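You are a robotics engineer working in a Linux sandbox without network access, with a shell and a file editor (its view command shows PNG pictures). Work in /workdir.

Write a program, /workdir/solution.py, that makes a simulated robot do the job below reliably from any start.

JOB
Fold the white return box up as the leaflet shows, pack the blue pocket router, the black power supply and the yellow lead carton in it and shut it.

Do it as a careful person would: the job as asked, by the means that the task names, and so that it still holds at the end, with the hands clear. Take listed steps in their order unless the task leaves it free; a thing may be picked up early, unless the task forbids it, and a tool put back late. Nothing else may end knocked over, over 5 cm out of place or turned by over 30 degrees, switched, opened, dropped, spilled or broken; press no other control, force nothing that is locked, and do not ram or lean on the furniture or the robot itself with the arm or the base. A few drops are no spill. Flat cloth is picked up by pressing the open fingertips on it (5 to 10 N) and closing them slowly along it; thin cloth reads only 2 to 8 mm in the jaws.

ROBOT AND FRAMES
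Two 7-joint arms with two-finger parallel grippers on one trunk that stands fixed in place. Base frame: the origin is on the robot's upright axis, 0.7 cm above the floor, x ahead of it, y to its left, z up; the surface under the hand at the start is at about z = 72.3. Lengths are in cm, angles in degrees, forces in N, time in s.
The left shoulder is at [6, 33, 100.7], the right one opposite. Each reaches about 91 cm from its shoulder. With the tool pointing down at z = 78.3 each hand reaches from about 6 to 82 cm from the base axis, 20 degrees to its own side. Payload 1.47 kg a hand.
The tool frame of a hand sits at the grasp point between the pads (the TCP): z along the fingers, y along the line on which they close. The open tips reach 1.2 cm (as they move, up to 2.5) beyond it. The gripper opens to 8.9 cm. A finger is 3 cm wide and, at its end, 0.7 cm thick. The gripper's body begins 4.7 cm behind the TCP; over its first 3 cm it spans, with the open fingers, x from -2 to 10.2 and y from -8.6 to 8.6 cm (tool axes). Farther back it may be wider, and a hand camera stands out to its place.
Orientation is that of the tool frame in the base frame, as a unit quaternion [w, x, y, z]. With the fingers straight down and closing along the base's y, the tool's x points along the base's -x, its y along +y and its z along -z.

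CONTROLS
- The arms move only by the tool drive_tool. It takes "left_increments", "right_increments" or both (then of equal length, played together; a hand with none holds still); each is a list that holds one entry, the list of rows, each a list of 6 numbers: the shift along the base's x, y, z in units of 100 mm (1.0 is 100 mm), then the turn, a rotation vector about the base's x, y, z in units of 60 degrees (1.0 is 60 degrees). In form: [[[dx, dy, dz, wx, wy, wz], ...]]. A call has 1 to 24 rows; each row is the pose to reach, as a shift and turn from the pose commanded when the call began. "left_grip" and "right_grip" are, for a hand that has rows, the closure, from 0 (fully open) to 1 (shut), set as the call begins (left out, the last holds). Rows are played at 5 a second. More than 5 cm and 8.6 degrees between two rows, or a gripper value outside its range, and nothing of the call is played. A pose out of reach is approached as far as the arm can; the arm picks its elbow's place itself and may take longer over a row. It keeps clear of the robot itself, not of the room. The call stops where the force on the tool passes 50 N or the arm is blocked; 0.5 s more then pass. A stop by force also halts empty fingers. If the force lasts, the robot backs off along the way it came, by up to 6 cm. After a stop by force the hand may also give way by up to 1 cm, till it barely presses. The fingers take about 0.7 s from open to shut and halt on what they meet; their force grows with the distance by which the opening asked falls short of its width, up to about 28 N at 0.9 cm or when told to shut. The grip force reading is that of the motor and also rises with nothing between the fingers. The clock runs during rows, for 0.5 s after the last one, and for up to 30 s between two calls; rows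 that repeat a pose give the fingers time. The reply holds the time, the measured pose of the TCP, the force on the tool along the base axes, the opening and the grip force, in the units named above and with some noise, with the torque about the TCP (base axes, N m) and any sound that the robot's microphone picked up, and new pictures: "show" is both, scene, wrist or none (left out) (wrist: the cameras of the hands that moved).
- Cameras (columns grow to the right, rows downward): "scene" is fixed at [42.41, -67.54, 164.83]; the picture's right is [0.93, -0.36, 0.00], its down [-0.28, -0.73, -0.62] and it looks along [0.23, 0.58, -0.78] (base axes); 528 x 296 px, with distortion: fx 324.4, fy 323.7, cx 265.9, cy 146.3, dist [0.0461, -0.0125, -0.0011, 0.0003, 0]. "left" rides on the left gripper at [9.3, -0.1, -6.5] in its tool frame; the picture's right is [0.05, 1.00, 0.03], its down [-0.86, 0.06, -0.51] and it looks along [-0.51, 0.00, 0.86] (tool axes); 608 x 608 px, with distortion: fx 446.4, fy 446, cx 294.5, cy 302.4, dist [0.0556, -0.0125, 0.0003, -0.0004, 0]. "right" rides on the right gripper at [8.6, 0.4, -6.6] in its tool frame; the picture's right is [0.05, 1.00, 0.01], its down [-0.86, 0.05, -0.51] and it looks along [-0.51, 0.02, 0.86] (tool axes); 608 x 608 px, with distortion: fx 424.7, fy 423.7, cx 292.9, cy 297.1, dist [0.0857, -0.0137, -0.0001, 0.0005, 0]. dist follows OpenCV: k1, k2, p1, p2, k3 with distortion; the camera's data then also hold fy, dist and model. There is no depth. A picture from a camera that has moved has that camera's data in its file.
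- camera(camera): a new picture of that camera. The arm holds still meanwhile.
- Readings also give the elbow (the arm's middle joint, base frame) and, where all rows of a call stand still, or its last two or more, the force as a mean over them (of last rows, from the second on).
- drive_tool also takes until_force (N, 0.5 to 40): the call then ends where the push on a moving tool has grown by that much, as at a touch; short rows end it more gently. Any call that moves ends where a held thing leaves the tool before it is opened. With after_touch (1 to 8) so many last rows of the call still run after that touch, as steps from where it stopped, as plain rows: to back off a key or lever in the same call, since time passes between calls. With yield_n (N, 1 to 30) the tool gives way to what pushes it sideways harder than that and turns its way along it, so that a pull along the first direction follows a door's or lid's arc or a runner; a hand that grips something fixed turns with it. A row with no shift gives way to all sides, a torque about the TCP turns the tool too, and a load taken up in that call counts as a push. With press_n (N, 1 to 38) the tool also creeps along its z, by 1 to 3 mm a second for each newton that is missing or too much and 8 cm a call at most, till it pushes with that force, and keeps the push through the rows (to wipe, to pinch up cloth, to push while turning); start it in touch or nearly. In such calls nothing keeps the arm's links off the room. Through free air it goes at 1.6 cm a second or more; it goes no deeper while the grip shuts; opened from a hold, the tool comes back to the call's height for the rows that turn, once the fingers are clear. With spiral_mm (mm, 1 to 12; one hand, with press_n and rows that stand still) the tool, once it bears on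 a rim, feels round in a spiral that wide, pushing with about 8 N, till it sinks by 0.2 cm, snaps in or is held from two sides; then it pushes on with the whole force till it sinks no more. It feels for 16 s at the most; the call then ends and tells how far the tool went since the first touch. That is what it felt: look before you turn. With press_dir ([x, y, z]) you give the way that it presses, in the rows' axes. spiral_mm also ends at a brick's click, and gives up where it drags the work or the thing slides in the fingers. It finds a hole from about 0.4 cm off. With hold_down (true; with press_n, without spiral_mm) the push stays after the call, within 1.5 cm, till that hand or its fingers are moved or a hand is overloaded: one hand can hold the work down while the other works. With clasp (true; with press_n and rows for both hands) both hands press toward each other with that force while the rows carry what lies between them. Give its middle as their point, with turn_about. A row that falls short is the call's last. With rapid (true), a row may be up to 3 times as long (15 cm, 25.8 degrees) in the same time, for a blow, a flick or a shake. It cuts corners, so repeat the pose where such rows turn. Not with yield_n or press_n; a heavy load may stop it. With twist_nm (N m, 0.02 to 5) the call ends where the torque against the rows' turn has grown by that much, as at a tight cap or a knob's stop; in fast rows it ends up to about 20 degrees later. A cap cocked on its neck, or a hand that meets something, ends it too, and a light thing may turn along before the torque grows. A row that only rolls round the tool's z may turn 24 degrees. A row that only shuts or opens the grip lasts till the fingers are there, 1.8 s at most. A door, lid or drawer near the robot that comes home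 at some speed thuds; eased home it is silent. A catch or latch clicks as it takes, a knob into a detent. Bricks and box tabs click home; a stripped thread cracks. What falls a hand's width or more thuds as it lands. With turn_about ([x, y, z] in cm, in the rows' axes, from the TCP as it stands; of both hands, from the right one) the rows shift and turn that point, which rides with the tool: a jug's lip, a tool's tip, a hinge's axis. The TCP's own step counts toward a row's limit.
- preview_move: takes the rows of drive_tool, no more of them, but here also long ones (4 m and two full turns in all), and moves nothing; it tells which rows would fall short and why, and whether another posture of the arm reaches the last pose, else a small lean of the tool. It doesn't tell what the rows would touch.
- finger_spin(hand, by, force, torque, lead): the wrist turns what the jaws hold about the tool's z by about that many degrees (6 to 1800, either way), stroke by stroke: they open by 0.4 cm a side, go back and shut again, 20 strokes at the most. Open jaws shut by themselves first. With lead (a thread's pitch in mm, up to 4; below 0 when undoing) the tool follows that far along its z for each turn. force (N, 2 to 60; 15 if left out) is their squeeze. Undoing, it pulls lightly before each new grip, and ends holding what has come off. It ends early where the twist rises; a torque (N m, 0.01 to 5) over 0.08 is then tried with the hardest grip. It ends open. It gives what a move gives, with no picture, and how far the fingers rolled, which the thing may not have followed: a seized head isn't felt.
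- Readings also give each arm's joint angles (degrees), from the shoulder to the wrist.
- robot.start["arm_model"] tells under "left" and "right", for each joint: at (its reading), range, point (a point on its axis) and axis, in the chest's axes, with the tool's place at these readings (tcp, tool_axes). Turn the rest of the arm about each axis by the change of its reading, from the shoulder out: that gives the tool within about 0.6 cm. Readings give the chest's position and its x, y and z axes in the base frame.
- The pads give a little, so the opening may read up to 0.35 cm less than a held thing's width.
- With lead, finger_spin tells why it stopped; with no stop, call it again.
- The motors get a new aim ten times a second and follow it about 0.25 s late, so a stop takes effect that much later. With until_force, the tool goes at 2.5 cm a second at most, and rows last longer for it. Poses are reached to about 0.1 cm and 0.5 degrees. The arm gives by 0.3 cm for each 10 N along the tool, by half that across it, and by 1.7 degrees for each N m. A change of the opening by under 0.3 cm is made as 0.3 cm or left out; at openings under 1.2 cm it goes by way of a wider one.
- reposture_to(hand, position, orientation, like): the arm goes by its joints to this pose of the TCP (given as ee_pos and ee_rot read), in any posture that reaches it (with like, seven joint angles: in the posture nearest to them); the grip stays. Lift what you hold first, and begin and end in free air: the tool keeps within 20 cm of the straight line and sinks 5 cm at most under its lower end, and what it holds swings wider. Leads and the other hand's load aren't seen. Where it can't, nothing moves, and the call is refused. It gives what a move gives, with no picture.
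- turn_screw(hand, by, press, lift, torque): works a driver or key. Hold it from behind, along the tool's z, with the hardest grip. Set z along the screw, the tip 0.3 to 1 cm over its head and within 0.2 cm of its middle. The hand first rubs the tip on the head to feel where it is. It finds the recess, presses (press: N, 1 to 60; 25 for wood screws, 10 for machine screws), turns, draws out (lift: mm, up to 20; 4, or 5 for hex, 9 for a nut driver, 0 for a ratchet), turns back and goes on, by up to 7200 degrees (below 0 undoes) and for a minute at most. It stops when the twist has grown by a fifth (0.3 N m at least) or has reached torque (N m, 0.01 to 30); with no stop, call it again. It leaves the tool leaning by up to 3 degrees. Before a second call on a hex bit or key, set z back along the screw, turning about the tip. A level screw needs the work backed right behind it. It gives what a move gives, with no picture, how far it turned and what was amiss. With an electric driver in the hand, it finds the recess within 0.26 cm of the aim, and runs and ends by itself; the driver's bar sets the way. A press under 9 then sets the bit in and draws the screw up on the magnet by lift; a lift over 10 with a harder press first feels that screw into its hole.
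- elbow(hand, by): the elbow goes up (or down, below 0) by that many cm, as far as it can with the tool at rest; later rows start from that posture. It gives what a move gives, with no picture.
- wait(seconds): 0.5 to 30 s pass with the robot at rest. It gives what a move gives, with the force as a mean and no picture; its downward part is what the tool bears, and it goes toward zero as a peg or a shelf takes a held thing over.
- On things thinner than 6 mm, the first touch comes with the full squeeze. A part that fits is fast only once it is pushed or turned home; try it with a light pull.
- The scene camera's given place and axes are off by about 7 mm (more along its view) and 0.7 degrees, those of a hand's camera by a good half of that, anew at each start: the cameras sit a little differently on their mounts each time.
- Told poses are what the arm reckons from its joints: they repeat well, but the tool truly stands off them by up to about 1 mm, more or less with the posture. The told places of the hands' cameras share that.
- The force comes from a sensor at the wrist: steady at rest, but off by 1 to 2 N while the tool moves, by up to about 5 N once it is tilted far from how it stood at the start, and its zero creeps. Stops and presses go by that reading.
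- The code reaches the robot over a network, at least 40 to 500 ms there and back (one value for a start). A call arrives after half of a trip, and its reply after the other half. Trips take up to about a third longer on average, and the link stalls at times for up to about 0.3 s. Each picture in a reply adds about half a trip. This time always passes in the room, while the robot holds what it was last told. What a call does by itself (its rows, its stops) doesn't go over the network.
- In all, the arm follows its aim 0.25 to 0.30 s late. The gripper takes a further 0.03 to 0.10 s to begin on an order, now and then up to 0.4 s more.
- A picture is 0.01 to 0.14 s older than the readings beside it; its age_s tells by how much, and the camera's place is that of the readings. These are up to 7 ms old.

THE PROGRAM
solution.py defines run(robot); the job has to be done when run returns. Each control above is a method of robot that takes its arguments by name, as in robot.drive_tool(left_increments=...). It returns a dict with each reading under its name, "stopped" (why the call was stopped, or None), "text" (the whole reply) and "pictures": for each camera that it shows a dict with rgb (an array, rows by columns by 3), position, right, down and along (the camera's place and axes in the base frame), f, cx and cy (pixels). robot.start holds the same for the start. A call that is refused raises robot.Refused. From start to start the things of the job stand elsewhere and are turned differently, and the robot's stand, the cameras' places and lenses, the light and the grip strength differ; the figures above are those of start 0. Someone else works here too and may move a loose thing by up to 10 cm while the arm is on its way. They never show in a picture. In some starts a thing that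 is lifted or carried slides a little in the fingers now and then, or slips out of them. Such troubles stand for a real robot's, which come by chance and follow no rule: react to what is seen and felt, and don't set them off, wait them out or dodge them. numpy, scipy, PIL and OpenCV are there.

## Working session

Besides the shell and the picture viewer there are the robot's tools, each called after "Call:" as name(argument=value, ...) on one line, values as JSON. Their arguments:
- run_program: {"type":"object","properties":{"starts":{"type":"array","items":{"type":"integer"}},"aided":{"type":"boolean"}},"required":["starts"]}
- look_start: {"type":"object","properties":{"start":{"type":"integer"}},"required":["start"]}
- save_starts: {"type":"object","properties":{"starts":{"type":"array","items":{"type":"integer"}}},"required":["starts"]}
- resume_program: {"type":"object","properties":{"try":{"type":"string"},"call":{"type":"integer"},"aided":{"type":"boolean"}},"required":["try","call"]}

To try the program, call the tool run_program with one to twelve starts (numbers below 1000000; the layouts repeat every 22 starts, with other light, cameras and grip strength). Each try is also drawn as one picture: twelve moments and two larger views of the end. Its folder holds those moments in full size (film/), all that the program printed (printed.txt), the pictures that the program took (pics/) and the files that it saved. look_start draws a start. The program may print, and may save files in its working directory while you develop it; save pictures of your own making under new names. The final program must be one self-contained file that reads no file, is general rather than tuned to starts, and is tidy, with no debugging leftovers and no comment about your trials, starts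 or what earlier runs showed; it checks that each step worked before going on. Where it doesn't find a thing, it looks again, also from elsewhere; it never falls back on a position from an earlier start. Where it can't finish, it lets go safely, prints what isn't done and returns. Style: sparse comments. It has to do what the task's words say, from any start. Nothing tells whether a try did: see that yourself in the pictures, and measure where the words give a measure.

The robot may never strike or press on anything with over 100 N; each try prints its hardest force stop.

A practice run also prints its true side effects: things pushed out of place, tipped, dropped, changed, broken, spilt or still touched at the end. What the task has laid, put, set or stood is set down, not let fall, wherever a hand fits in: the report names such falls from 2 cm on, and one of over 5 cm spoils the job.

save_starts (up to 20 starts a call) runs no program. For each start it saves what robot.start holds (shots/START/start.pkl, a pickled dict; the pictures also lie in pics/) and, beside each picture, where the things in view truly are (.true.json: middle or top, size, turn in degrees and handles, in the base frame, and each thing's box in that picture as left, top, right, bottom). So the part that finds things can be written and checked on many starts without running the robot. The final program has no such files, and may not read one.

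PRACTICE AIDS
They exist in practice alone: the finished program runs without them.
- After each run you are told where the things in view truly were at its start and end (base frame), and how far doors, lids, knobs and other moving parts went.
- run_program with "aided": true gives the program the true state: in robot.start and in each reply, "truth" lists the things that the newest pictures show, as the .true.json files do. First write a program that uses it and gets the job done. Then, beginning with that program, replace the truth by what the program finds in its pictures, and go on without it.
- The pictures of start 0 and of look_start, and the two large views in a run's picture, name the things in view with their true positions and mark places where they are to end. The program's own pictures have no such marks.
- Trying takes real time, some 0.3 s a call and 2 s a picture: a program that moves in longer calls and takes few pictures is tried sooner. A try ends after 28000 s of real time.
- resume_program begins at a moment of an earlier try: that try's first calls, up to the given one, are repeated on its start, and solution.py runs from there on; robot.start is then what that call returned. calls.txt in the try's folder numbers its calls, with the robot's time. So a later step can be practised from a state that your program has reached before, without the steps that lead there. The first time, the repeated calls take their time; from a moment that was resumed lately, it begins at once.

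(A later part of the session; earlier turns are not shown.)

Call:
run_program(starts=[0,11,13,2,12,17,19,20], aided=true)

```text
start 0: the program ran to its end; ended at 182 s after 105 calls; force stops 0; side effects: none; picture: runs/058_start0/film.png
truly, at the start (base frame, cm): white return box middle [63.9, -1.4, 72.5], turned 174.0 degrees; blue pocket router middle [82.5, -45.6, 73.4], turned 157.0 degrees; white return box inside top [63.8, -1.5, 72.6], turned 174.0 degrees; black power supply middle [54.5, -35.6, 73.6], turned 69.0 degrees; yellow lead carton middle [57.2, 31.9, 73.5], turned 151.0 degrees; white return box right lid wing middle [50.4, -21.0, 72.5], turned to 0.0 degrees (shut 90.0, open 0.0); white return box right front ear middle [52.5, 10.5, 72.5], turned to -0.0 degrees (shut 90.0, open 0.0); white return box right back ear middle [50.4, -10.6, 72.5], turned to 0.0 degrees (shut 90.0, open 0.0); white return box right side middle [51.4, -0.1, 72.5], turned to 0.0 degrees (shut 90.0, open 0.0); white return box lid middle [61.9, -21.8, 72.5], turned to 0.0 degrees (shut 90.0, open 0.0); white return box lid flap middle [60.9, -31.3, 72.5], turned to 0.0 degrees (shut 90.0, open 0.0); white return box front wall middle [64.9, 9.1, 72.5], turned to -0.0 degrees (shut 90.0, open 0.0); white return box wall top middle [65.2, 11.8, 72.5], turned to -0.0 degrees (shut 90.0, open 0.0); white return box back wall middle [62.8, -11.8, 72.5], turned to -0.0 degrees (shut 90.0, open 0.0); white return box inner wall middle [65.4, 14.4, 72.5], turned to 0.0 degrees (shut 90.0, open 0.0); white return box left lid wing middle [73.3, -23.2, 72.5], turned to 0.0 degrees (shut 90.0, open 0.0)
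truly, at the end (base frame, cm): white return box middle [56.8, 8.9, 72.5], turned 176.0 degrees; blue pocket router middle [88.4, -46.7, 73.4], turned 156.0 degrees; white return box inside top [56.8, 8.7, 72.6], turned 176.0 degrees; black power supply middle [54.5, -35.6, 73.6], turned 69.0 degrees; yellow lead carton middle [61.2, 41.9, 73.5], turned 151.0 degrees; white return box right front ear middle [45.1, 20.5, 72.5], turned to 0.0 degrees (shut 90.0, open 0.0); white return box inner wall middle [57.9, 24.7, 72.5], turned to 0.0 degrees (shut 90.0, open 0.0); white return box wall top middle [57.7, 22.1, 72.5], turned to -0.0 degrees (shut 90.0, open 0.0); white return box front wall middle [57.5, 19.4, 72.5], turned to -0.0 degrees (shut 90.0, open 0.0); box leaflet middle [100.1, -15.6, 85.6], turned -92.0 degrees; white return box right side middle [44.3, 9.8, 72.5], turned to 0.0 degrees (shut 90.0, open 0.0); white return box left front ear middle [70.0, 18.7, 72.5], turned to 0.0 degrees (shut 90.0, open 0.0); white return box right back ear middle [43.5, -0.6, 72.5], turned to 0.0 degrees (shut 90.0, open 0.0); white return box left lid wing middle [66.7, -12.7, 72.5], turned to 0.0 degrees (shut 90.0, open 0.0); white return box left side middle [69.2, 8.0, 72.5], turned to 0.0 degrees (shut 90.0, open 0.0)
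truly, parts that move: white return box right lid wing turns from 90 (shut) to 0 (open) degrees: 0 at the start, 0 to 0 on the way, 0 at the end; white return box right front ear turns from 90 (shut) to 0 (open) degrees: -0 at the start, -0 to -0 on the way, 0 at the end; white return box right back ear turns from 90 (shut) to 0 (open) degrees: 0 at the start, 0 to 0 on the way, 0 at the end; white return box right side turns from 90 (shut) to 0 (open) degrees: 0 at the start, 0 to 0 on the way, 0 at the end; white return box lid turns from 90 (shut) to 0 (open) degrees: 0 at the start, 0 to 0 on the way, 0 at the end; white return box lid flap turns from 90 (shut) to 0 (open) degrees: 0 at the start, 0 to 0 on the way, 0 at the end; white return box front wall turns from 90 (shut) to 0 (open) degrees: -0 at the start, -0 to -0 on the way, -0 at the end; white return box wall top turns from 90 (shut) to 0 (open) degrees: -0 at the start, -0.1 to -0 on the way, -0 at the end

start 11: the program ran to its end; ended at 921 s after 509 calls; force stops 2, the hardest at 55 N; side effects: return box back is still touched; picture: runs/058_start11/film.png
truly, at the start (base frame, cm): white return box middle [40.8, -0.9, 74.0], turned -23.0 degrees; blue pocket router middle [39.0, -32.4, 75.0], turned 88.0 degrees; white return box inside top [40.8, -0.7, 74.2], turned -23.0 degrees; black power supply middle [32.6, 32.7, 75.1], turned -109.0 degrees; yellow lead carton middle [57.3, -25.2, 74.9], turned 116.0 degrees; white return box back wall middle [44.9, 8.8, 74.0], turned to -0.0 degrees (shut 90.0, open 0.0); white return box lid middle [48.9, 18.0, 74.0], turned to 0.0 degrees (shut 90.0, open 0.0); white return box right front ear middle [48.0, -15.7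, 74.0], turned to -0.0 degrees (shut 90.0, open 0.0); white return box inner wall middle [34.5, -15.4, 74.0], turned to 0.0 degrees (shut 90.0, open 0.0); white return box left back ear middle [33.4, 13.7, 74.0], turned to 0.0 degrees (shut 90.0, open 0.0); white return box wall top middle [35.5, -13.0, 74.0], turned to -0.0 degrees (shut 90.0, open 0.0); white return box front wall middle [36.6, -10.5, 74.0], turned to -0.0 degrees (shut 90.0, open 0.0); white return box left lid wing middle [38.4, 22.8, 74.0], turned to 0.0 degrees (shut 90.0, open 0.0); white return box right back ear middle [56.4, 3.8, 74.0], turned to 0.0 degrees (shut 90.0, open 0.0); white return box right lid wing middle [59.6, 13.7, 74.0], turned to 0.0 degrees (shut 90.0, open 0.0); white return box left side middle [29.3, 4.1, 74.0], turned to 0.0 degrees (shut 90.0, open 0.0)
truly, at the end (base frame, cm): white return box middle [40.1, -9.1, 74.0], turned -9.0 degrees; white return box inside top [40.1, -8.9, 74.2], turned -9.0 degrees; black power supply middle [36.4, 41.2, 75.1], turned -108.0 degrees; yellow lead carton middle [61.3, -35.4, 74.9], turned 116.0 degrees; white return box inner wall middle [38.9, -16.4, 76.5], turned to 95.9 degrees (shut 90.0, open 0.0); white return box front wall middle [38.8, -17.1, 76.4], turned to 89.4 degrees (shut 90.0, open 0.0); white return box back wall middle [41.8, 1.3, 74.0], turned to -0.0 degrees (shut 90.0, open 0.0); white return box wall top middle [38.8, -16.8, 78.8], turned to 83.1 degrees (shut 90.0, open 0.0); white return box right front ear middle [46.0, -18.0, 76.4], turned to 89.6 degrees (shut 90.0, open 0.0); white return box left back ear middle [33.9, 0.2, 76.4], turned to 82.7 degrees (shut 90.0, open 0.0); white return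 box left front ear middle [31.7, -15.7, 76.4], turned to 89.6 degrees (shut 90.0, open 0.0); white return box right back ear middle [48.8, -2.1, 76.4], turned to 80.8 degrees (shut 90.0, open 0.0); white return box lid middle [43.3, 11.2, 74.0], turned to 0.0 degrees (shut 90.0, open 0.0); white return box right side middle [50.1, -10.7, 76.4], turned to 89.9 degrees (shut 90.0, open 0.0); white return box left side middle [30.1, -7.5, 76.4], turned to 89.8 degrees (shut 90.0, open 0.0); white return box left lid wing middle [32.0, 13.3, 74.0], turned to 0.1 degrees (shut 90.0, open 0.0)
truly, parts that move: white return box back wall turns from 90 (shut) to 0 (open) degrees: -0 at the start, -0 to 1.7 on the way, -0 at the end; white return box lid turns from 90 (shut) to 0 (open) degrees: 0 at the start, -0.3 to 0.1 on the way, 0 at the end; white return box right front ear turns from 90 (shut) to 0 (open) degrees: -0 at the start, -31.5 to 156 on the way, 89.6 at the end; white return box inner wall turns from 90 (shut) to 0 (open) degrees: 0 at the start, 0 to 108.8 on the way, 95.9 at the end; white return box left back ear turns from 90 (shut) to 0 (open) degrees: 0 at the start, -27.9 to 159 on the way, 82.7 at the end; white return box wall top turns from 90 (shut) to 0 (open) degrees: -0 at the start, -0.1 to 98.1 on the way, 83.1 at the end; white return box front wall turns from 90 (shut) to 0 (open) degrees: -0 at the start, -0 to 91.3 on the way, 89.4 at the end; white return box left lid wing turns from 90 (shut) to 0 (open) degrees: 0 at the start, 0 to 0.1 on the way, 0.1 at the end

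start 13: the program ran to its end; ended at 1198 s after 515 calls; force stops 0; side effects: none; picture: runs/058_start13/film.png
truly, at the start (base frame, cm): white return box middle [57.1, 6.0, 73.5], turned 38.0 degrees; blue pocket router middle [58.5, 51.3, 74.5], turned -66.0 degrees; white return box inside top [57.0, 6.2, 73.7], turned 38.0 degrees; black power supply middle [57.1, -19.2, 74.6], turned 50.0 degrees; yellow lead carton middle [65.3, -28.3, 74.5], turned 58.0 degrees; white return box lid middle [44.5, 22.3, 73.5], turned to -0.0 degrees (shut 90.0, open 0.0); white return box lid flap middle [38.6, 29.8, 73.5], turned to 0.0 degrees (shut 90.0, open 0.0); white return box left lid wing middle [35.2, 15.4, 73.5], turned to 0.0 degrees (shut 90.0, open 0.0); white return box left front ear middle [53.8, -10.1, 73.5], turned to -0.0 degrees (shut 90.0, open 0.0); white return box left side middle [47.2, -1.6, 73.5], turned to 0.0 degrees (shut 90.0, open 0.0); white return box back wall middle [50.6, 14.4, 73.5], turned to -0.0 degrees (shut 90.0, open 0.0); white return box right lid wing middle [53.4, 29.6, 73.5], turned to 0.0 degrees (shut 90.0, open 0.0); white return box left back ear middle [40.8, 6.6, 73.5], turned to 0.0 degrees (shut 90.0, open 0.0); white return box right back ear middle [60.5, 22.0, 73.5], turned to 0.0 degrees (shut 90.0, open 0.0); white return box front wall middle [63.5, -2.3, 73.5], turned to -0.0 degrees (shut 90.0, open 0.0); white return box wall top middle [65.2, -4.4, 73.5], turned to -0.0 degrees (shut 90.0, open 0.0)
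truly, at the end (base frame, cm): white return box wall top middle [52.7, -16.9, 78.2], turned to 89.0 degrees (shut 90.0, open 0.0); white return box front wall middle [52.7, -17.2, 75.9], turned to 89.4 degrees (shut 90.0, open 0.0); white return box inner wall middle [52.7, -16.5, 75.9], turned to 90.2 degrees (shut 90.0, open 0.0); white return box lid flap middle [52.6, -16.1, 75.6], turned to 84.9 degrees (shut 90.0, open 0.0); white return box lid middle [51.8, -8.4, 77.9], turned to 94.8 degrees (shut 90.0, open 0.0); white return box right lid wing middle [61.3, -7.7, 76.1], turned to 95.5 degrees (shut 90.0, open 0.0); white return box left lid wing middle [42.3, -9.6, 76.1], turned to 94.4 degrees (shut 90.0, open 0.0); white return box left side middle [41.8, -10.1, 75.9], turned to 89.6 degrees (shut 90.0, open 0.0); white return box right side middle [62.0, -8.1, 75.9], turned to 89.6 degrees (shut 90.0, open 0.0); white return box back wall middle [51.1, -0.9, 75.9], turned to 87.7 degrees (shut 90.0, open 0.0)
truly, parts that move: white return box lid turns from 90 (shut) to 0 (open) degrees: -0 at the start, -0.7 to 94.8 on the way, 94.8 at the end; white return box lid flap turns from 90 (shut) to 0 (open) degrees: 0 at the start, 0 to 120.3 on the way, 84.9 at the end; white return box left lid wing turns from 90 (shut) to 0 (open) degrees: 0 at the start, 0 to 168.5 on the way, 94.4 at the end; white return box left front ear turns from 90 (shut) to 0 (open) degrees: -0 at the start, -27.9 to 158.2 on the way, 89.6 at the end; white return box left side turns from 90 (shut) to 0 (open) degrees: 0 at the start, 0 to 146.7 on the way, 89.6 at the end; white return box back wall turns from 90 (shut) to 0 (open) degrees: -0 at the start, -0 to 90.5 on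 the way, 87.7 at the end; white return box right lid wing turns from 90 (shut) to 0 (open) degrees: 0 at the start, 0 to 170.6 on the way, 95.5 at the end; white return box left back ear turns from 90 (shut) to 0 (open) degrees: 0 at the start, -27.9 to 157.3 on the way, 89.4 at the end

start 2: the program ran to its end; ended at 497 s after 267 calls; force stops 2, the hardest at 58 N; side effects: return box is still touched; picture: runs/058_start2/film.png
truly, at the start (base frame, cm): white return box middle [58.9, -15.7, 73.9], turned 30.0 degrees; blue pocket router middle [62.4, 25.1, 74.9], turned 30.0 degrees; white return box inside top [58.8, -15.5, 74.0], turned 30.0 degrees; black power supply middle [70.1, -54.4, 74.9], turned -107.0 degrees; yellow lead carton middle [56.9, -41.6, 74.8], turned -106.0 degrees; white return box left front ear middle [53.3, -31.2, 73.9], turned to -0.0 degrees (shut 90.0, open 0.0); white return box left lid wing middle [38.6, -3.3, 73.9], turned to 0.0 degrees (shut 90.0, open 0.0); white return box lid flap middle [44.0, 10.5, 73.9], turned to 0.0 degrees (shut 90.0, open 0.0); white return box lid middle [48.7, 2.2, 73.9], turned to 0.0 degrees (shut 90.0, open 0.0); white return box left side middle [48.0, -21.9, 73.9], turned to 0.0 degrees (shut 90.0, open 0.0); white return box left back ear middle [42.8, -12.8, 73.9], turned to 0.0 degrees (shut 90.0, open 0.0); white return box back wall middle [53.7, -6.5, 73.9], turned to -0.0 degrees (shut 90.0, open 0.0); white return box right lid wing middle [58.6, 8.1, 73.9], turned to 0.0 degrees (shut 90.0, open 0.0); white return box front wall middle [64.1, -24.8, 73.9], turned to -0.0 degrees (shut 90.0, open 0.0); white return box wall top middle [65.4,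 -27.2, 73.9], turned to -0.0 degrees (shut 90.0, open 0.0); white return box inner wall middle [66.7, -29.5, 73.9], turned to -0.0 degrees (shut 90.0, open 0.0)
truly, at the end (base frame, cm): white return box middle [55.9, -8.0, 73.9], turned -1.0 degrees; black power supply middle [70.1, -54.4, 74.9], turned -107.0 degrees; yellow lead carton middle [59.9, -44.6, 74.8], turned -106.0 degrees; white return box back wall middle [56.1, 2.5, 73.9], turned to 0.0 degrees (shut 90.0, open 0.0); white return box right back ear middle [67.7, -0.1, 77.1], turned to 83.1 degrees (shut 90.0, open 0.0); white return box left back ear middle [44.4, 0.4, 77.1], turned to 81.4 degrees (shut 90.0, open 0.0); white return box inner wall middle [55.8, -14.5, 80.9], turned to 11.0 degrees (shut 90.0, open 0.0); white return box right side middle [68.3, -8.2, 74.6], turned to 16.2 degrees (shut 90.0, open 0.0); white return box left side middle [43.5, -7.8, 74.6], turned to 16.2 degrees (shut 90.0, open 0.0); white return box wall top middle [55.8, -16.1, 78.9], turned to 31.8 degrees (shut 90.0, open 0.0); white return box front wall middle [55.8, -16.2, 76.3], turned to 87.9 degrees (shut 90.0, open 0.0); white return box lid middle [56.3, 12.5, 73.9], turned to -0.0 degrees (shut 90.0, open 0.0); white return box right lid wing middle [67.8, 12.6, 73.9], turned to 0.0 degrees (shut 90.0, open 0.0); white return box left lid wing middle [44.8, 13.0, 73.9], turned to -0.0 degrees (shut 90.0, open 0.0); white return box right front ear middle [67.6, -18.1, 76.6], turned to 45.8 degrees (shut 90.0, open 0.0); white return box left front ear middle [43.9, -17.6, 76.6], turned to 45.8 degrees (shut 90.0, open 0.0)
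truly, parts that move: white return box left front ear turns from 90 (shut) to 0 (open) degrees: -0 at the start, -36.6 to 156.7 on the way, 45.8 at the end; white return box left lid wing turns from 90 (shut) to 0 (open) degrees: 0 at the start, 0 to 0 on the way, -0 at the end; white return box lid flap turns from 90 (shut) to 0 (open) degrees: 0 at the start, 0 to 0 on the way, 0 at the end; white return box lid turns from 90 (shut) to 0 (open) degrees: 0 at the start, -0.2 to 0 on the way, -0 at the end; white return box left side turns from 90 (shut) to 0 (open) degrees: 0 at the start, -0.9 to 148.5 on the way, 16.2 at the end; white return box left back ear turns from 90 (shut) to 0 (open) degrees: 0 at the start, -36.6 to 157.1 on the way, 81.4 at the end; white return box back wall turns from 90 (shut) to 0 (open) degrees: -0 at the start, -0 to 1.1 on the way, 0 at the end; white return box right lid wing turns from 90 (shut) to 0 (open) degrees: 0 at the start, 0 to 0 on the way, 0 at the end

start 12: the program ran to its end; ended at 82 s after 52 calls; force stops 0; side effects: return box on the floor; picture: runs/058_start12/film.png
truly, at the start (base frame, cm): white return box middle [60.4, -5.1, 73.9], turned -8.0 degrees; blue pocket router middle [51.3, -39.8, 74.8], turned 160.0 degrees; white return box inside top [60.4, -4.9, 74.0], turned -8.0 degrees; black power supply middle [70.8, -46.0, 74.9], turned 177.0 degrees; yellow lead carton middle [81.6, 25.4, 74.9], turned 20.0 degrees; white return box left back ear middle [49.5, 7.0, 73.9], turned to 0.0 degrees (shut 90.0, open 0.0); white return box left lid wing middle [51.9, 17.2, 73.9], turned to 0.0 degrees (shut 90.0, open 0.0); white return box left side middle [48.0,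 -3.3, 73.9], turned to 0.0 degrees (shut 90.0, open 0.0); white return box back wall middle [61.8, 5.4, 73.9], turned to -0.0 degrees (shut 90.0, open 0.0); white return box lid middle [63.2, 15.3, 73.9], turned to 0.0 degrees (shut 90.0, open 0.0); white return box left front ear middle [46.5, -14.0, 73.9], turned to -0.0 degrees (shut 90.0, open 0.0); white return box inner wall middle [58.2, -20.8, 73.9], turned to 0.0 degrees (shut 90.0, open 0.0); white return box wall top middle [58.6, -18.2, 73.9], turned to -0.0 degrees (shut 90.0, open 0.0); white return box lid flap middle [64.5, 24.7, 73.9], turned to 0.0 degrees (shut 90.0, open 0.0); white return box front wall middle [59.0, -15.5, 73.9], turned to -0.0 degrees (shut 90.0, open 0.0); white return box right lid wing middle [74.7, 14.0, 73.9], turned to 0.0 degrees (shut 90.0, open 0.0)
truly, at the end (base frame, cm): white return box middle [26.4, -20.7, 3.4], turned 168.0 degrees; blue pocket router middle [51.3, -39.8, 74.8], turned 160.0 degrees; white return box inside top [26.4, -20.5, 3.3], turned 168.0 degrees; black power supply middle [70.8, -46.0, 74.9], turned 177.0 degrees; yellow lead carton middle [81.6, 25.4, 74.9], turned 20.0 degrees
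truly, parts that move: white return box left back ear turns from 90 (shut) to 0 (open) degrees: 0 at the start, 0 to 0 on the way, 0 at the end; white return box left lid wing turns from 90 (shut) to 0 (open) degrees: 0 at the start, 0 to 0 on the way, 0 at the end; white return box left side turns from 90 (shut) to 0 (open) degrees: 0 at the start, 0 to 0 on the way, 0 at the end; white return box back wall turns from 90 (shut) to 0 (open) degrees: -0 at the start, -0 to -0 on the way, -0 at the end; white return box lid turns from 90 (shut) to 0 (open) degrees: 0 at the start, 0 to 0 on the way, -0 at the end; white return box left front ear turns from 90 (shut) to 0 (open) degrees: -0 at the start, -0 to -0 on the way, 0 at the end; white return box inner wall turns from 90 (shut) to 0 (open) degrees: 0 at the start, 0 to 0.1 on the way, 0.1 at the end; white return box wall top turns from 90 (shut) to 0 (open) degrees: -0 at the start, -0.1 to -0 on the way, -0.1 at the end

start 17: the program ran to its end; ended at 1040 s after 595 calls; force stops 0; side effects: the hand isn't clear of return charger; picture: runs/058_start17/film.png
truly, at the start (base frame, cm): white return box middle [56.5, 15.6, 72.4], turned -174.0 degrees; blue pocket router middle [48.5, -26.4, 73.3], turned -143.0 degrees; white return box inside top [56.5, 15.5, 72.5], turned -174.0 degrees; black power supply middle [61.3, 44.9, 73.5], turned -22.0 degrees; yellow lead carton middle [60.9, -24.1, 73.3], turned 72.0 degrees; white return box lid flap middle [59.5, -14.3, 72.4], turned to 0.0 degrees (shut 90.0, open 0.0); white return box lid middle [58.5, -4.8, 72.4], turned to 0.0 degrees (shut 90.0, open 0.0); white return box right lid wing middle [47.1, -6.3, 72.4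], turned to 0.0 degrees (shut 90.0, open 0.0); white return box left lid wing middle [70.0, -3.9, 72.4], turned to 0.0 degrees (shut 90.0, open 0.0); white return box back wall middle [57.5, 5.2, 72.4], turned to -0.0 degrees (shut 90.0, open 0.0); white return box right front ear middle [43.0, 25.1, 72.4], turned to -0.0 degrees (shut 90.0, open 0.0); white return box right back ear middle [45.1, 3.9, 72.4], turned to 0.0 degrees (shut 90.0, open 0.0); white return box inner wall middle [54.9, 31.4, 72.4], turned to 0.0 degrees (shut 90.0, open 0.0); white return box wall top middle [55.1, 28.8, 72.4], turned to -0.0 degrees (shut 90.0, open 0.0); white return box front wall middle [55.4, 26.1, 72.4], turned to -0.0 degrees (shut 90.0, open 0.0); white return box left back ear middle [70.0, 6.5, 72.4], turned to 0.0 degrees (shut 90.0, open 0.0)
truly, at the end (base frame, cm): white return box middle [51.5, 9.3, 72.4], turned -179.0 degrees; blue pocket router middle [47.0, 9.1, 73.6], turned 1.0 degrees; white return box inside top [51.5, 9.1, 72.5], turned -179.0 degrees; black power supply middle [57.1, 11.3, 73.8], turned -89.0 degrees; yellow lead carton middle [55.5, 6.1, 73.6], turned 91.0 degrees; white return box left back ear middle [59.2, 1.2, 74.8], turned to 83.4 degrees (shut 90.0, open 0.0); white return box left side middle [61.7, 9.4, 74.8], turned to 88.7 degrees (shut 90.0, open 0.0); white return box back wall middle [51.7, -0.9, 73.7], turned to 33.9 degrees (shut 90.0, open 0.0); white return box inner wall middle [51.4, 16.7, 74.9], turned to 97.7 degrees (shut 90.0, open 0.0); white return box wall top middle [51.4, 17.1, 77.1], turned to 81.3 degrees (shut 90.0, open 0.0); white return box left front ear middle [58.7, 17.2, 74.8], turned to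 89.7 degrees (shut 90.0, open 0.0); white return box front wall middle [51.4, 17.4, 74.8], turned to 89.5 degrees (shut 90.0, open 0.0); white return box right back ear middle [44.1, 1.0, 74.8], turned to 83.4 degrees (shut 90.0, open 0.0); white return box right side middle [41.3, 9.1, 74.8], turned to 88.7 degrees (shut 90.0, open 0.0); white return box right front ear middle [44.1, 17.0, 74.8], turned to 89.6 degrees (shut 90.0, open 0.0); white return box lid middle [51.8, -9.2, 79.3], turned to -0.0 degrees (shut 90.0, open 0.0)
truly, parts that move: white return box lid flap turns from 90 (shut) to 0 (open) degrees: 0 at the start, 0 to 119.7 on the way, 63.6 at the end; white return box lid turns from 90 (shut) to 0 (open) degrees: 0 at the start, -0.7 to 9.3 on the way, -0 at the end; white return box right lid wing turns from 90 (shut) to 0 (open) degrees: 0 at the start, 0 to 168.6 on the way, 92.3 at the end; white return box left lid wing turns from 90 (shut) to 0 (open) degrees: 0 at the start, 0 to 168.5 on the way, 92.1 at the end; white return box back wall turns from 90 (shut) to 0 (open) degrees: -0 at the start, -0 to 89.1 on the way, 33.9 at the end; white return box right front ear turns from 90 (shut) to 0 (open) degrees: -0 at the start, -35.2 to 156.8 on the way, 89.6 at the end; white return box right back ear turns from 90 (shut) to 0 (open) degrees: 0 at the start, -35.1 to 155.9 on the way, 83.4 at the end; white return box inner wall turns from 90 (shut) to 0 (open) degrees: 0 at the start, 0 to 108.2 on the way, 97.7 at the end

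start 19: the program ran to its end; ended at 531 s after 265 calls; force stops 2, the hardest at 59 N; side effects: none; picture: runs/058_start19/film.png
truly, at the start (base frame, cm): white return box middle [60.2, -1.1, 73.0], turned -16.0 degrees; blue pocket router middle [60.2, -29.0, 74.1], turned 73.0 degrees; white return box inside top [60.2, -1.0, 73.2], turned -16.0 degrees; black power supply middle [59.6, 39.1, 74.0], turned 101.0 degrees; yellow lead carton middle [77.9, -36.8, 74.0], turned -137.0 degrees; white return box left front ear middle [45.3, -8.1, 73.0], turned to -0.0 degrees (shut 90.0, open 0.0); white return box left back ear middle [51.0, 12.3, 73.0], turned to 0.0 degrees (shut 90.0, open 0.0); white return box left lid wing middle [54.7, 22.0, 73.0], turned to 0.0 degrees (shut 90.0, open 0.0); white return box inner wall middle [55.9, -16.4, 73.0], turned to 0.0 degrees (shut 90.0, open 0.0); white return box wall top middle [56.6, -13.9, 73.0], turned to -0.0 degrees (shut 90.0, open 0.0); white return box front wall middle [57.4, -11.3, 73.0], turned to -0.0 degrees (shut 90.0, open 0.0); white return box left side middle [48.1, 2.3, 73.0], turned to 0.0 degrees (shut 90.0, open 0.0); white return box back wall middle [63.0, 9.0, 73.0], turned to -0.0 degrees (shut 90.0, open 0.0); white return box lid middle [65.7, 18.6, 73.0], turned to 0.0 degrees (shut 90.0, open 0.0); white return box right front ear middle [69.3, -14.8, 73.0], turned to -0.0 degrees (shut 90.0, open 0.0); white return box lid flap middle [68.3, 27.8, 73.0], turned to 0.0 degrees (shut 90.0, open 0.0)
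truly, at the end (base frame, cm): white return box middle [56.4, -7.8, 73.0], turned 0.0 degrees; blue pocket router middle [67.3, -38.6, 74.1], turned 72.0 degrees; white return box inside top [56.5, -7.6, 73.2], turned 0.0 degrees; black power supply middle [59.6, 39.1, 74.0], turned 101.0 degrees; white return box inner wall middle [56.4, -14.3, 80.1], turned to 12.1 degrees (shut 90.0, open 0.0); white return box wall top middle [56.4, -16.0, 78.0], turned to 30.4 degrees (shut 90.0, open 0.0); white return box front wall middle [56.4, -16.0, 75.4], turned to 87.3 degrees (shut 90.0, open 0.0); white return box back wall middle [56.5, 2.8, 73.0], turned to 0.1 degrees (shut 90.0, open 0.0); white return box left front ear middle [44.6, -17.6, 75.7], turned to 44.3 degrees (shut 90.0, open 0.0); white return box left back ear middle [44.8, 0.5, 76.2], turned to 82.7 degrees (shut 90.0, open 0.0); white return box right back ear middle [68.1, 0.3, 76.2], turned to 83.4 degrees (shut 90.0, open 0.0); white return box lid middle [56.6, 12.8, 73.0], turned to -0.1 degrees (shut 90.0, open 0.0); white return box right front ear middle [68.2, -17.7, 75.7], turned to 44.8 degrees (shut 90.0, open 0.0); white return box left lid wing middle [45.1, 13.1, 73.0], turned to 0.0 degrees (shut 90.0, open 0.0); white return box right lid wing middle [68.1, 13.0, 73.0], turned to 0.0 degrees (shut 90.0, open 0.0); white return box left side middle [44.0, -7.7, 73.7], turned to 16.6 degrees (shut 90.0, open 0.0)
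truly, parts that move: white return box left front ear turns from 90 (shut) to 0 (open) degrees: -0 at the start, -31.4 to 159.6 on the way, 44.3 at the end; white return box left back ear turns from 90 (shut) to 0 (open) degrees: 0 at the start, -31.3 to 158 on the way, 82.7 at the end; white return box left lid wing turns from 90 (shut) to 0 (open) degrees: 0 at the start, 0 to 0 on the way, 0 at the end; white return box inner wall turns from 90 (shut) to 0 (open) degrees: 0 at the start, 0 to 26.4 on the way, 12.1 at the end; white return box wall top turns from 90 (shut) to 0 (open) degrees: -0 at the start, -0.1 to 62.6 on the way, 30.4 at the end; white return box front wall turns from 90 (shut) to 0 (open) degrees: -0 at the start, -0 to 138.3 on the way, 87.3 at the end; white return box left side turns from 90 (shut) to 0 (open) degrees: 0 at the start, 0 to 147.4 on the way, 16.6 at the end; white return box back wall turns from 90 (shut) to 0 (open) degrees: -0 at the start, -0 to 0.2 on the way, 0.1 at the end

start 20: the program ran to its end; ended at 767 s after 378 calls; force stops 3, the hardest at 60 N; side effects: return box is still touched; return box front is still touched; picture: runs/058_start20/film.png
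truly, at the start (base frame, cm): white return box middle [58.9, -8.0, 72.9], turned 1.0 degrees; blue pocket router middle [76.1, 37.7, 73.8], turned -34.0 degrees; white return box inside top [58.9, -7.8, 73.1], turned 1.0 degrees; black power supply middle [54.2, -32.8, 73.8], turned 34.0 degrees; yellow lead carton middle [84.0, -28.7, 73.9], turned -141.0 degrees; white return box left front ear middle [46.7, -19.1, 72.9], turned to -0.0 degrees (shut 90.0, open 0.0); white return box inner wall middle [59.3, -23.9, 72.9], turned to 0.0 degrees (shut 90.0, open 0.0); white return box wall top middle [59.3, -21.2, 72.9], turned to -0.0 degrees (shut 90.0, open 0.0); white return box front wall middle [59.2, -18.5, 72.9], turned to -0.0 degrees (shut 90.0, open 0.0); white return box left side middle [46.4, -8.3, 72.9], turned to 0.0 degrees (shut 90.0, open 0.0); white return box left lid wing middle [46.9, 12.5, 72.9], turned to 0.0 degrees (shut 90.0, open 0.0); white return box left back ear middle [46.2, 2.1, 72.9], turned to 0.0 degrees (shut 90.0, open 0.0); white return box lid middle [58.4, 12.5, 72.9], turned to 0.0 degrees (shut 90.0, open 0.0); white return box lid flap middle [58.2, 22.1, 72.9], turned to 0.0 degrees (shut 90.0, open 0.0); white return box right front ear middle [71.7, -18.4, 72.9], turned to -0.0 degrees (shut 90.0, open 0.0); white return box back wall middle [58.7, 2.5, 72.9], turned to -0.0 degrees (shut 90.0, open 0.0)
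truly, at the end (base frame, cm): white return box middle [56.6, -3.6, 72.9], turned 9.0 degrees; blue pocket router middle [76.1, 37.7, 73.8], turned -34.0 degrees; white return box inside top [56.5, -3.4, 73.1], turned 9.0 degrees; black power supply middle [59.5, -42.9, 73.8], turned 29.0 degrees; white return box wall top middle [58.0, -13.3, 77.3], turned to 93.7 degrees (shut 90.0, open 0.0); white return box front wall middle [57.9, -12.6, 75.1], turned to 64.5 degrees (shut 90.0, open 0.0); white return box inner wall middle [57.8, -12.0, 75.3], turned to 85.8 degrees (shut 90.0, open 0.0); white return box back wall middle [55.0, 6.9, 72.9], turned to 0.0 degrees (shut 90.0, open 0.0); white return box left front ear middle [48.7, -11.2, 76.2], turned to 119.4 degrees (shut 90.0, open 0.0); white return box right back ear middle [64.2, 5.8, 76.2], turned to 83.8 degrees (shut 90.0, open 0.0); white return box left back ear middle [46.5, 3.3, 76.2], turned to 80.3 degrees (shut 90.0, open 0.0); white return box right front ear middle [66.4, -8.5, 76.2], turned to 119.2 degrees (shut 90.0, open 0.0); white return box left side middle [45.5, -5.2, 75.0], turned to 62.8 degrees (shut 90.0, open 0.0); white return box right side middle [67.7, -1.9, 75.0], turned to 62.6 degrees (shut 90.0, open 0.0); white return box lid middle [53.5, 16.7, 72.9], turned to -0.0 degrees (shut 90.0, open 0.0); white return box left lid wing middle [42.1, 15.3, 72.9], turned to 0.0 degrees (shut 90.0, open 0.0)
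truly, parts that move: white return box left front ear turns from 90 (shut) to 0 (open) degrees: -0 at the start, -33.5 to 169 on the way, 119.4 at the end; white return box inner wall turns from 90 (shut) to 0 (open) degrees: 0 at the start, 0 to 117.6 on the way, 85.8 at the end; white return box wall top turns from 90 (shut) to 0 (open) degrees: -0 at the start, -0 to 154.3 on the way, 93.7 at the end; white return box front wall turns from 90 (shut) to 0 (open) degrees: -0 at the start, -0 to 126.7 on the way, 64.5 at the end; white return box left side turns from 90 (shut) to 0 (open) degrees: 0 at the start, 0 to 147.8 on the way, 62.8 at the end; white return box left lid wing turns from 90 (shut) to 0 (open) degrees: 0 at the start, 0 to 0 on the way, 0 at the end; white return box left back ear turns from 90 (shut) to 0 (open) degrees: 0 at the start, -33.4 to 155.4 on the way, 80.3 at the end; white return box lid turns from 90 (shut) to 0 (open) degrees: 0 at the start, -0.3 to 0 on the way, -0 at the end
```

```bash
cd /workdir && ./M | sed 's/| [0-9]* fold_sides side+ 8[5-9] ; [0-9]* side- 8[5-9]//; s/| [0-9]* fold_ear fear+ 8[0-9] ; [0-9]* fear- 8[0-9] ; [0-9]* bear+ 8[0-9] ; [0-9]* bear- 8[0-9]//; s/{[0-9]* tipped[^}]*}//; s/{[0-9]* upright[^}]*}//' | cut -c1-1100
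```

```text
## 058_start0 | 21 survey (63.8,-1.4,-95.5) 
 edge [46.4 0. 72.24] -4.3
 | 61 lay_out (57.9,8.0,-94.3) ; 70 (56.8,8.9,-94.2) 
 ! 81 pull_closer:1306 B[40.58 54.98 6.63][-0.4 0.1 -0.6] {right hand out of reach, approached as far as the arm can: row 3 (row 3: the arm is stretched; short by 1.4 cm and 0.0 degrees)}
 PRINT 81 Trouble: a pose was out of reach
 ! 93 pull_closer:1306 B[40.64 55.04 6.89][-0.3 0. -0.9] {right hand out of reach, approached as far as the arm can: row 3 (row 3: the arm is stretched; short by 1.5 cm and 0.0 degrees)}
 PRINT 93 Trouble: a pose was out of reach
 ! 105 pull_closer:1306 B[40.59 55.08 6.69][-1.6 0.9 -0.4] {right hand out of reach, approached as far as the arm can: row 3 (row 3: the arm is stretched; short by 1.4 cm and 0.0 degrees)}
 PRINT 105 Trouble: a pose was out of reach
 ABORT

## 058_start11 | 21 survey (40.8,-0.9,66.6) 
 edge [23.6 0. 73.88] -3.9
 | 92 lay_out (40.9,-7.8,81.7) ; 101 (40.9,-8.8,85.2)  | 169 fold_ear fear+ 79 ; 177 fear- 81 ; 198 bear+ 82 ; 209 bear- 85 | 236 fold_front top 13/7 inner 0/6 {247 lifted front 46 inner 10} {250 raised front 91 top 60 inner 18} {252 pressed top 80 inner 10} CLICKCLICK {314 tucked back 0} ; 323 (40.7,-10.2,84.0) q.45 err[-0.01 2.1 0.03] front 89 top 89/81 inner 90/98 | 330 hold q.50 err[0.09 2.26 0.03] {348 tucked inner 98} | 357 fold_front (40.4,-12.4,84.1) front 41/90 top 35/82 inner 65/98 | 364 hold (40.6,-10.2,84.0) err[-0.09 2.13 0.03] front 37/90 top 31/82 inner 61/98 
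 PRINT 364 Trouble: the holding hand missed the box
 | 370 carry_out (40.1,-11.5,84.1) | 377 hold q.48 {381 raised front 91} {383 pressed } 
 ! 446 fold_front:1032 F[-0.3 -4.41 1.88][-0.1 1.1 0.2] B[0.15 6.57 0.93][0.6 0.6 0.7] {stopped: stopped in row 13 (left hand): the force on the tool passed its limit at 55 N (the readings are from}
 PRINT 446 Trouble: stopped in row 13 (left hand): the force on the tool passed its limit at 55 N (the readings are from after the stop); the commanded pose is now the me
 | 453 carry_out (40.9,-5.2,82.0) front 89 top 90/82 inner 90/97 | 460 hold q.62 
 ! 509 tuck_inner_wall:992 F[-0.34 -9.38 0.31][-0.5 -0.3 0.5] B[-0.18 4.78 0.98][0.2 0.1 0.1] {stopped: stopped in row 8 (left hand): the force on the tool passed its limit at 50 N (the readings are from }
 PRINT 509 Trouble: stopped in row 8 (left hand): the force on the tool passed its limit at 50 N (the readings are from after the stop); the commanded pose is now the mea
 ABORT

## 058_start12 | 21 survey (60.3,-5.0,82.3) 
 edge [19.6 0. 73.66] -0.2
 ! 36 drag:849 F[-18.77 -20.22 -0.27][ 0. 0.1 -0. ] B[-24.03 20.59 -0.32][ 0.1 0.1 -0.1] {heard: thud, thud}
 PRINT 42 Trouble: the box does not look as it should
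 PRINT 47 Trouble: the box does not look as it should
 PRINT 52 Trouble: the box does not look as it should
 ABORT

## 058_start13 | 21 survey (57.0,6.0,127.8) 
 edge [40. 0. 73.42] 5.3
 | 76 lay_out (53.1,-8.0,100.1) ; 85 (52.1,-8.9,96.2)  | 149 fold_ear fear+ 82 ; 157 fear- 82 bear- -10 ; 178 bear+ 85 ; 189 bear- 85 | 216 fold_front top 11 inner 0/5 {227 lifted front 46 inner 9} {230 raised front 91 top 65 inner 14} {232 pressed top 81 inner 9} CLICKCLICK {263 tucked top 80 inner 99} ; 272 front 90 top 90  | 291 loosen_back back 21  | 313 raise_back back 36 | 321 hold base 33 | 337 fold_wings wing+ 95 bear- 89/84 ; 362 wing- 94 | 394 fold_flap flap 66 | 407 rock_forward q.65 base 0 back 35 | 431 pack q.63 ; 453 q.63 ; 476 q.64 | 513 shut_lid q.62 back 90 lid 92 flap 67/85
## 058_start17 | 21 survey (56.6,15.5,-84.4) 
 edge [40.6 0. 72.28] -0.0
 | 75 lay_out (52.5,9.5,-89.0) ; 84 (51.7,9.0,-89.7)   | 214 fold_front top 14/9 {225 lifted front 44 top 17 inner 7} {228 raised front 91 top 68 inner 12} {230 pressed top 83 inner 7} {252 tucked top 77 inner 102} CLICKCLICK ; 261 front 90 top 90  | 280 loosen_back top 90/81 inner 90/98 back 21  | 302 raise_back q.65 back 35 | 310 hold base 32 | 327 fold_wings wing+ 92 ; 352 q.64 wing- 92 | 367 hold bear- 89/83 | 382 fold_flap base 35 flap 64 bear+ 91/83 | 389 lid_pinned base 32 | 395 rock_forward q.58 base 0 back 35 | 419 pack q.57 
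 423 black True [60.92 43.71] 67 [5.42 4.24] err[-0.38 -1.19] -1
 ; 441 q.55 
 ! 454 carry:1354 B[3.62 3.16 7.83][-0.5 0.2 0.1] g-1.00 w3.72 0.1 {stopped: stopped in row 14 (right hand): the held thing left the tool; the commanded pose is now the measured, heard: thud}
 PRINT 454 Trouble: stopped in row 14 (right hand): the held thing left the tool; the commanded pose is now the measured one
 | 459 carry_out q.55 
 463 yello False true [55.5, 6.1, 73.6]
 466 yello False true [55.5, 6.1, 73.6]
 470 yello False true [55.5, 6.1, 73.6]
 PRINT 529 Trouble: the yellow lead carton could not be picked up
 ; 534 q.57 
 PRINT 595 Trouble: the yellow lead carton could not be picked up
 ABORT

## 058_start19 | 21 survey (60.1,-1.0,74.2) 
 edge [44.8 0. 72.86] -1.4
 | 59 lay_out (56.4,-8.1,85.9) ; 68 (55.8,-8.9,88.3)   | 220 fold_front top 14/8 inner 0/5 {231 lifted front 44 top 15 inner 9} {234 raised front 95 top 57 inner 13} {236 pressed top 63 inner 12} 
 ! 237 roll_inner_wall:980 F[ 0.52 -4.1 5.73][-2.8 -1.4 6.7] B[-0.01 5.26 0.94][-1. 1.8 2.5] {stopped: stopped in row 18 (right hand): the force on the tool passed its limit at 59 N (the readings are fro}
 PRINT 237 Trouble: stopped in row 18 (right hand): the force on the tool passed its limit at 59 N (the readings are from after the stop); the commanded pose is now the m
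 | 244 carry_out front 55 top 33 inner 64/13 | 251 hold bear- 88/83 {255 raised front 105 top 33} {257 pressed front 110} 
 ! 258 roll_inner_wall:980 F[ 0.46 -5.68 3.03][-2. -2.2 6.9] B[0.28 5.76 0.92][-1.5 1.8 2.9] {stopped: stopped in row 17 (right hand): the force on the tool passed its limit at 52 N (the readings are fro}
 PRINT 258 Trouble: stopped in row 17 (right hand): the force on the tool passed its limit at 52 N (the readings are from after the stop); the commanded pose is now the m
 PRINT 265 Trouble: the box does not look as it should
 ABORT

## 058_start2 | 21 survey (58.9,-15.5,119.7) 
 edge [45.8 0. 73.77] -3.9
 | 78 lay_out (55.8,-10.3,94.8) ; 87 (55.3,-9.1,87.7)   | 214 fold_front top 10 {225 lifted front 44 top 17 inner 8} {228 raised front 94 top 61 inner 13} {230 pressed top 65} 
 ! 231 roll_inner_wall:980 F[ 0.46 -3.8 5.29][-1.8 -0.8 5.4] B[0.11 5.37 0.91][-1.1 0.3 2.4] {stopped: stopped in row 19 (right hand): the force on the tool passed its limit at 58 N (the readings are fro}
 PRINT 231 Trouble: stopped in row 19 (right hand): the force on the tool passed its limit at 58 N (the readings are from after the stop); the commanded pose is now the m
 | 238 carry_out front 51 top 37 inner 68/12 {249 raised front 105 top 36} {251 pressed front 111} 
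 ! 253 tuck_inner_wall:988 F[ 0.38 -5.65 3.01][-3.2 -2.7 7.9] B[0.26 5.96 0.89][-0.9 1. 2.7] {stopped: stopped in row 2 (right hand): the force on the tool passed its limit at 54 N (the readings are from}
 PRINT 253 Trouble: stopped in row 2 (right hand): the force on the tool passed its limit at 54 N (the readings are from after the stop); the commanded pose is now the me
 ; 260 (55.9,-7.8,89.0) q.35 front 60/89 top 50/32 inner 30/11 fear+ 83/46 side- 87/16 fear- 81/46 
 PRINT 267 Trouble: the box does not look as it should
 ABORT

## 058_start20 | 21 survey (58.9,-7.9,91.5) 
 edge [43.8 0. 72.76] 6.6
 44 black False true [59.6, -40.9, 73.8]
 47 black True [ 47.92 -49.93] 97 [5.56 3.42] err[-11.68 -9.03] -25
 50 black False true [59.6, -40.9, 73.8]
 53 black False true [59.6, -40.9, 73.8]
 | 85 lay_out (56.3,-8.8,95.2)  | 185 fold_ear fear+ 81 ; 193 fear- 81 ; 214 bear+ 86 ; 225 fear+ 78/83 bear- 83 | 251 fold_front err[0.01 0.21 0.01] top 8 inner 0/5 {262 lifted front 42 top 16 inner 9} {265 raised front 94 top 59 inner 14} {267 pressed top 64} 
 ! 268 roll_inner_wall:980 F[ 0.47 -3.96 5.48][-3.1 -1.1 6.8] B[0.09 5.21 0.95][-1.5 1.3 3.4] {stopped: stopped in row 18 (right hand): the force on the tool passed its limit at 60 N (the readings are fro}
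 PRINT 268 Trouble: stopped in row 18 (right hand): the force on the tool passed its limit at 60 N (the readings are from after the stop); the commanded pose is now the m
 | 275 carry_out front 50 top 35 inner 66/14 {286 raised front 106 top 34} {288 pressed front 111} 
 ! 289 roll_inner_wall:980 F[ 0.54 -4.48 4.21][-1.1 -1.1 4. ] B[0.1 5.29 0.94][-0.5 -0.3 2. ] {stopped: stopped in row 16 (right hand): the force on the tool passed its limit at 57 N (the readings are fro}
 PRINT 289 Trouble: stopped in row 16 (right hand): the force on the tool passed its limit at 57 N (the readings are from after the stop); the commanded pose is now the m
 ; 296 q.37 front 62/70 top 48/35 inner 27/13 side+ 76/63 fear+ 79/93 bear+ 90/84 side- 83/64 fear- 80/92 bear- 86/81 | 303 hold (57.2,-8.5,95.6) q.50 err[ 0.89 -0.07 0.01] {307 raised front 103 top 50} {309 pressed front 104 top 55 inner 8} CLICKCLICK CLICKCLICK 
 PRINT 378 Trouble: stopped in row 20 (left hand): the force on the tool passed its limit at 50 N (the readings are from after the stop); the commanded pose is now the me
 ABORT
```

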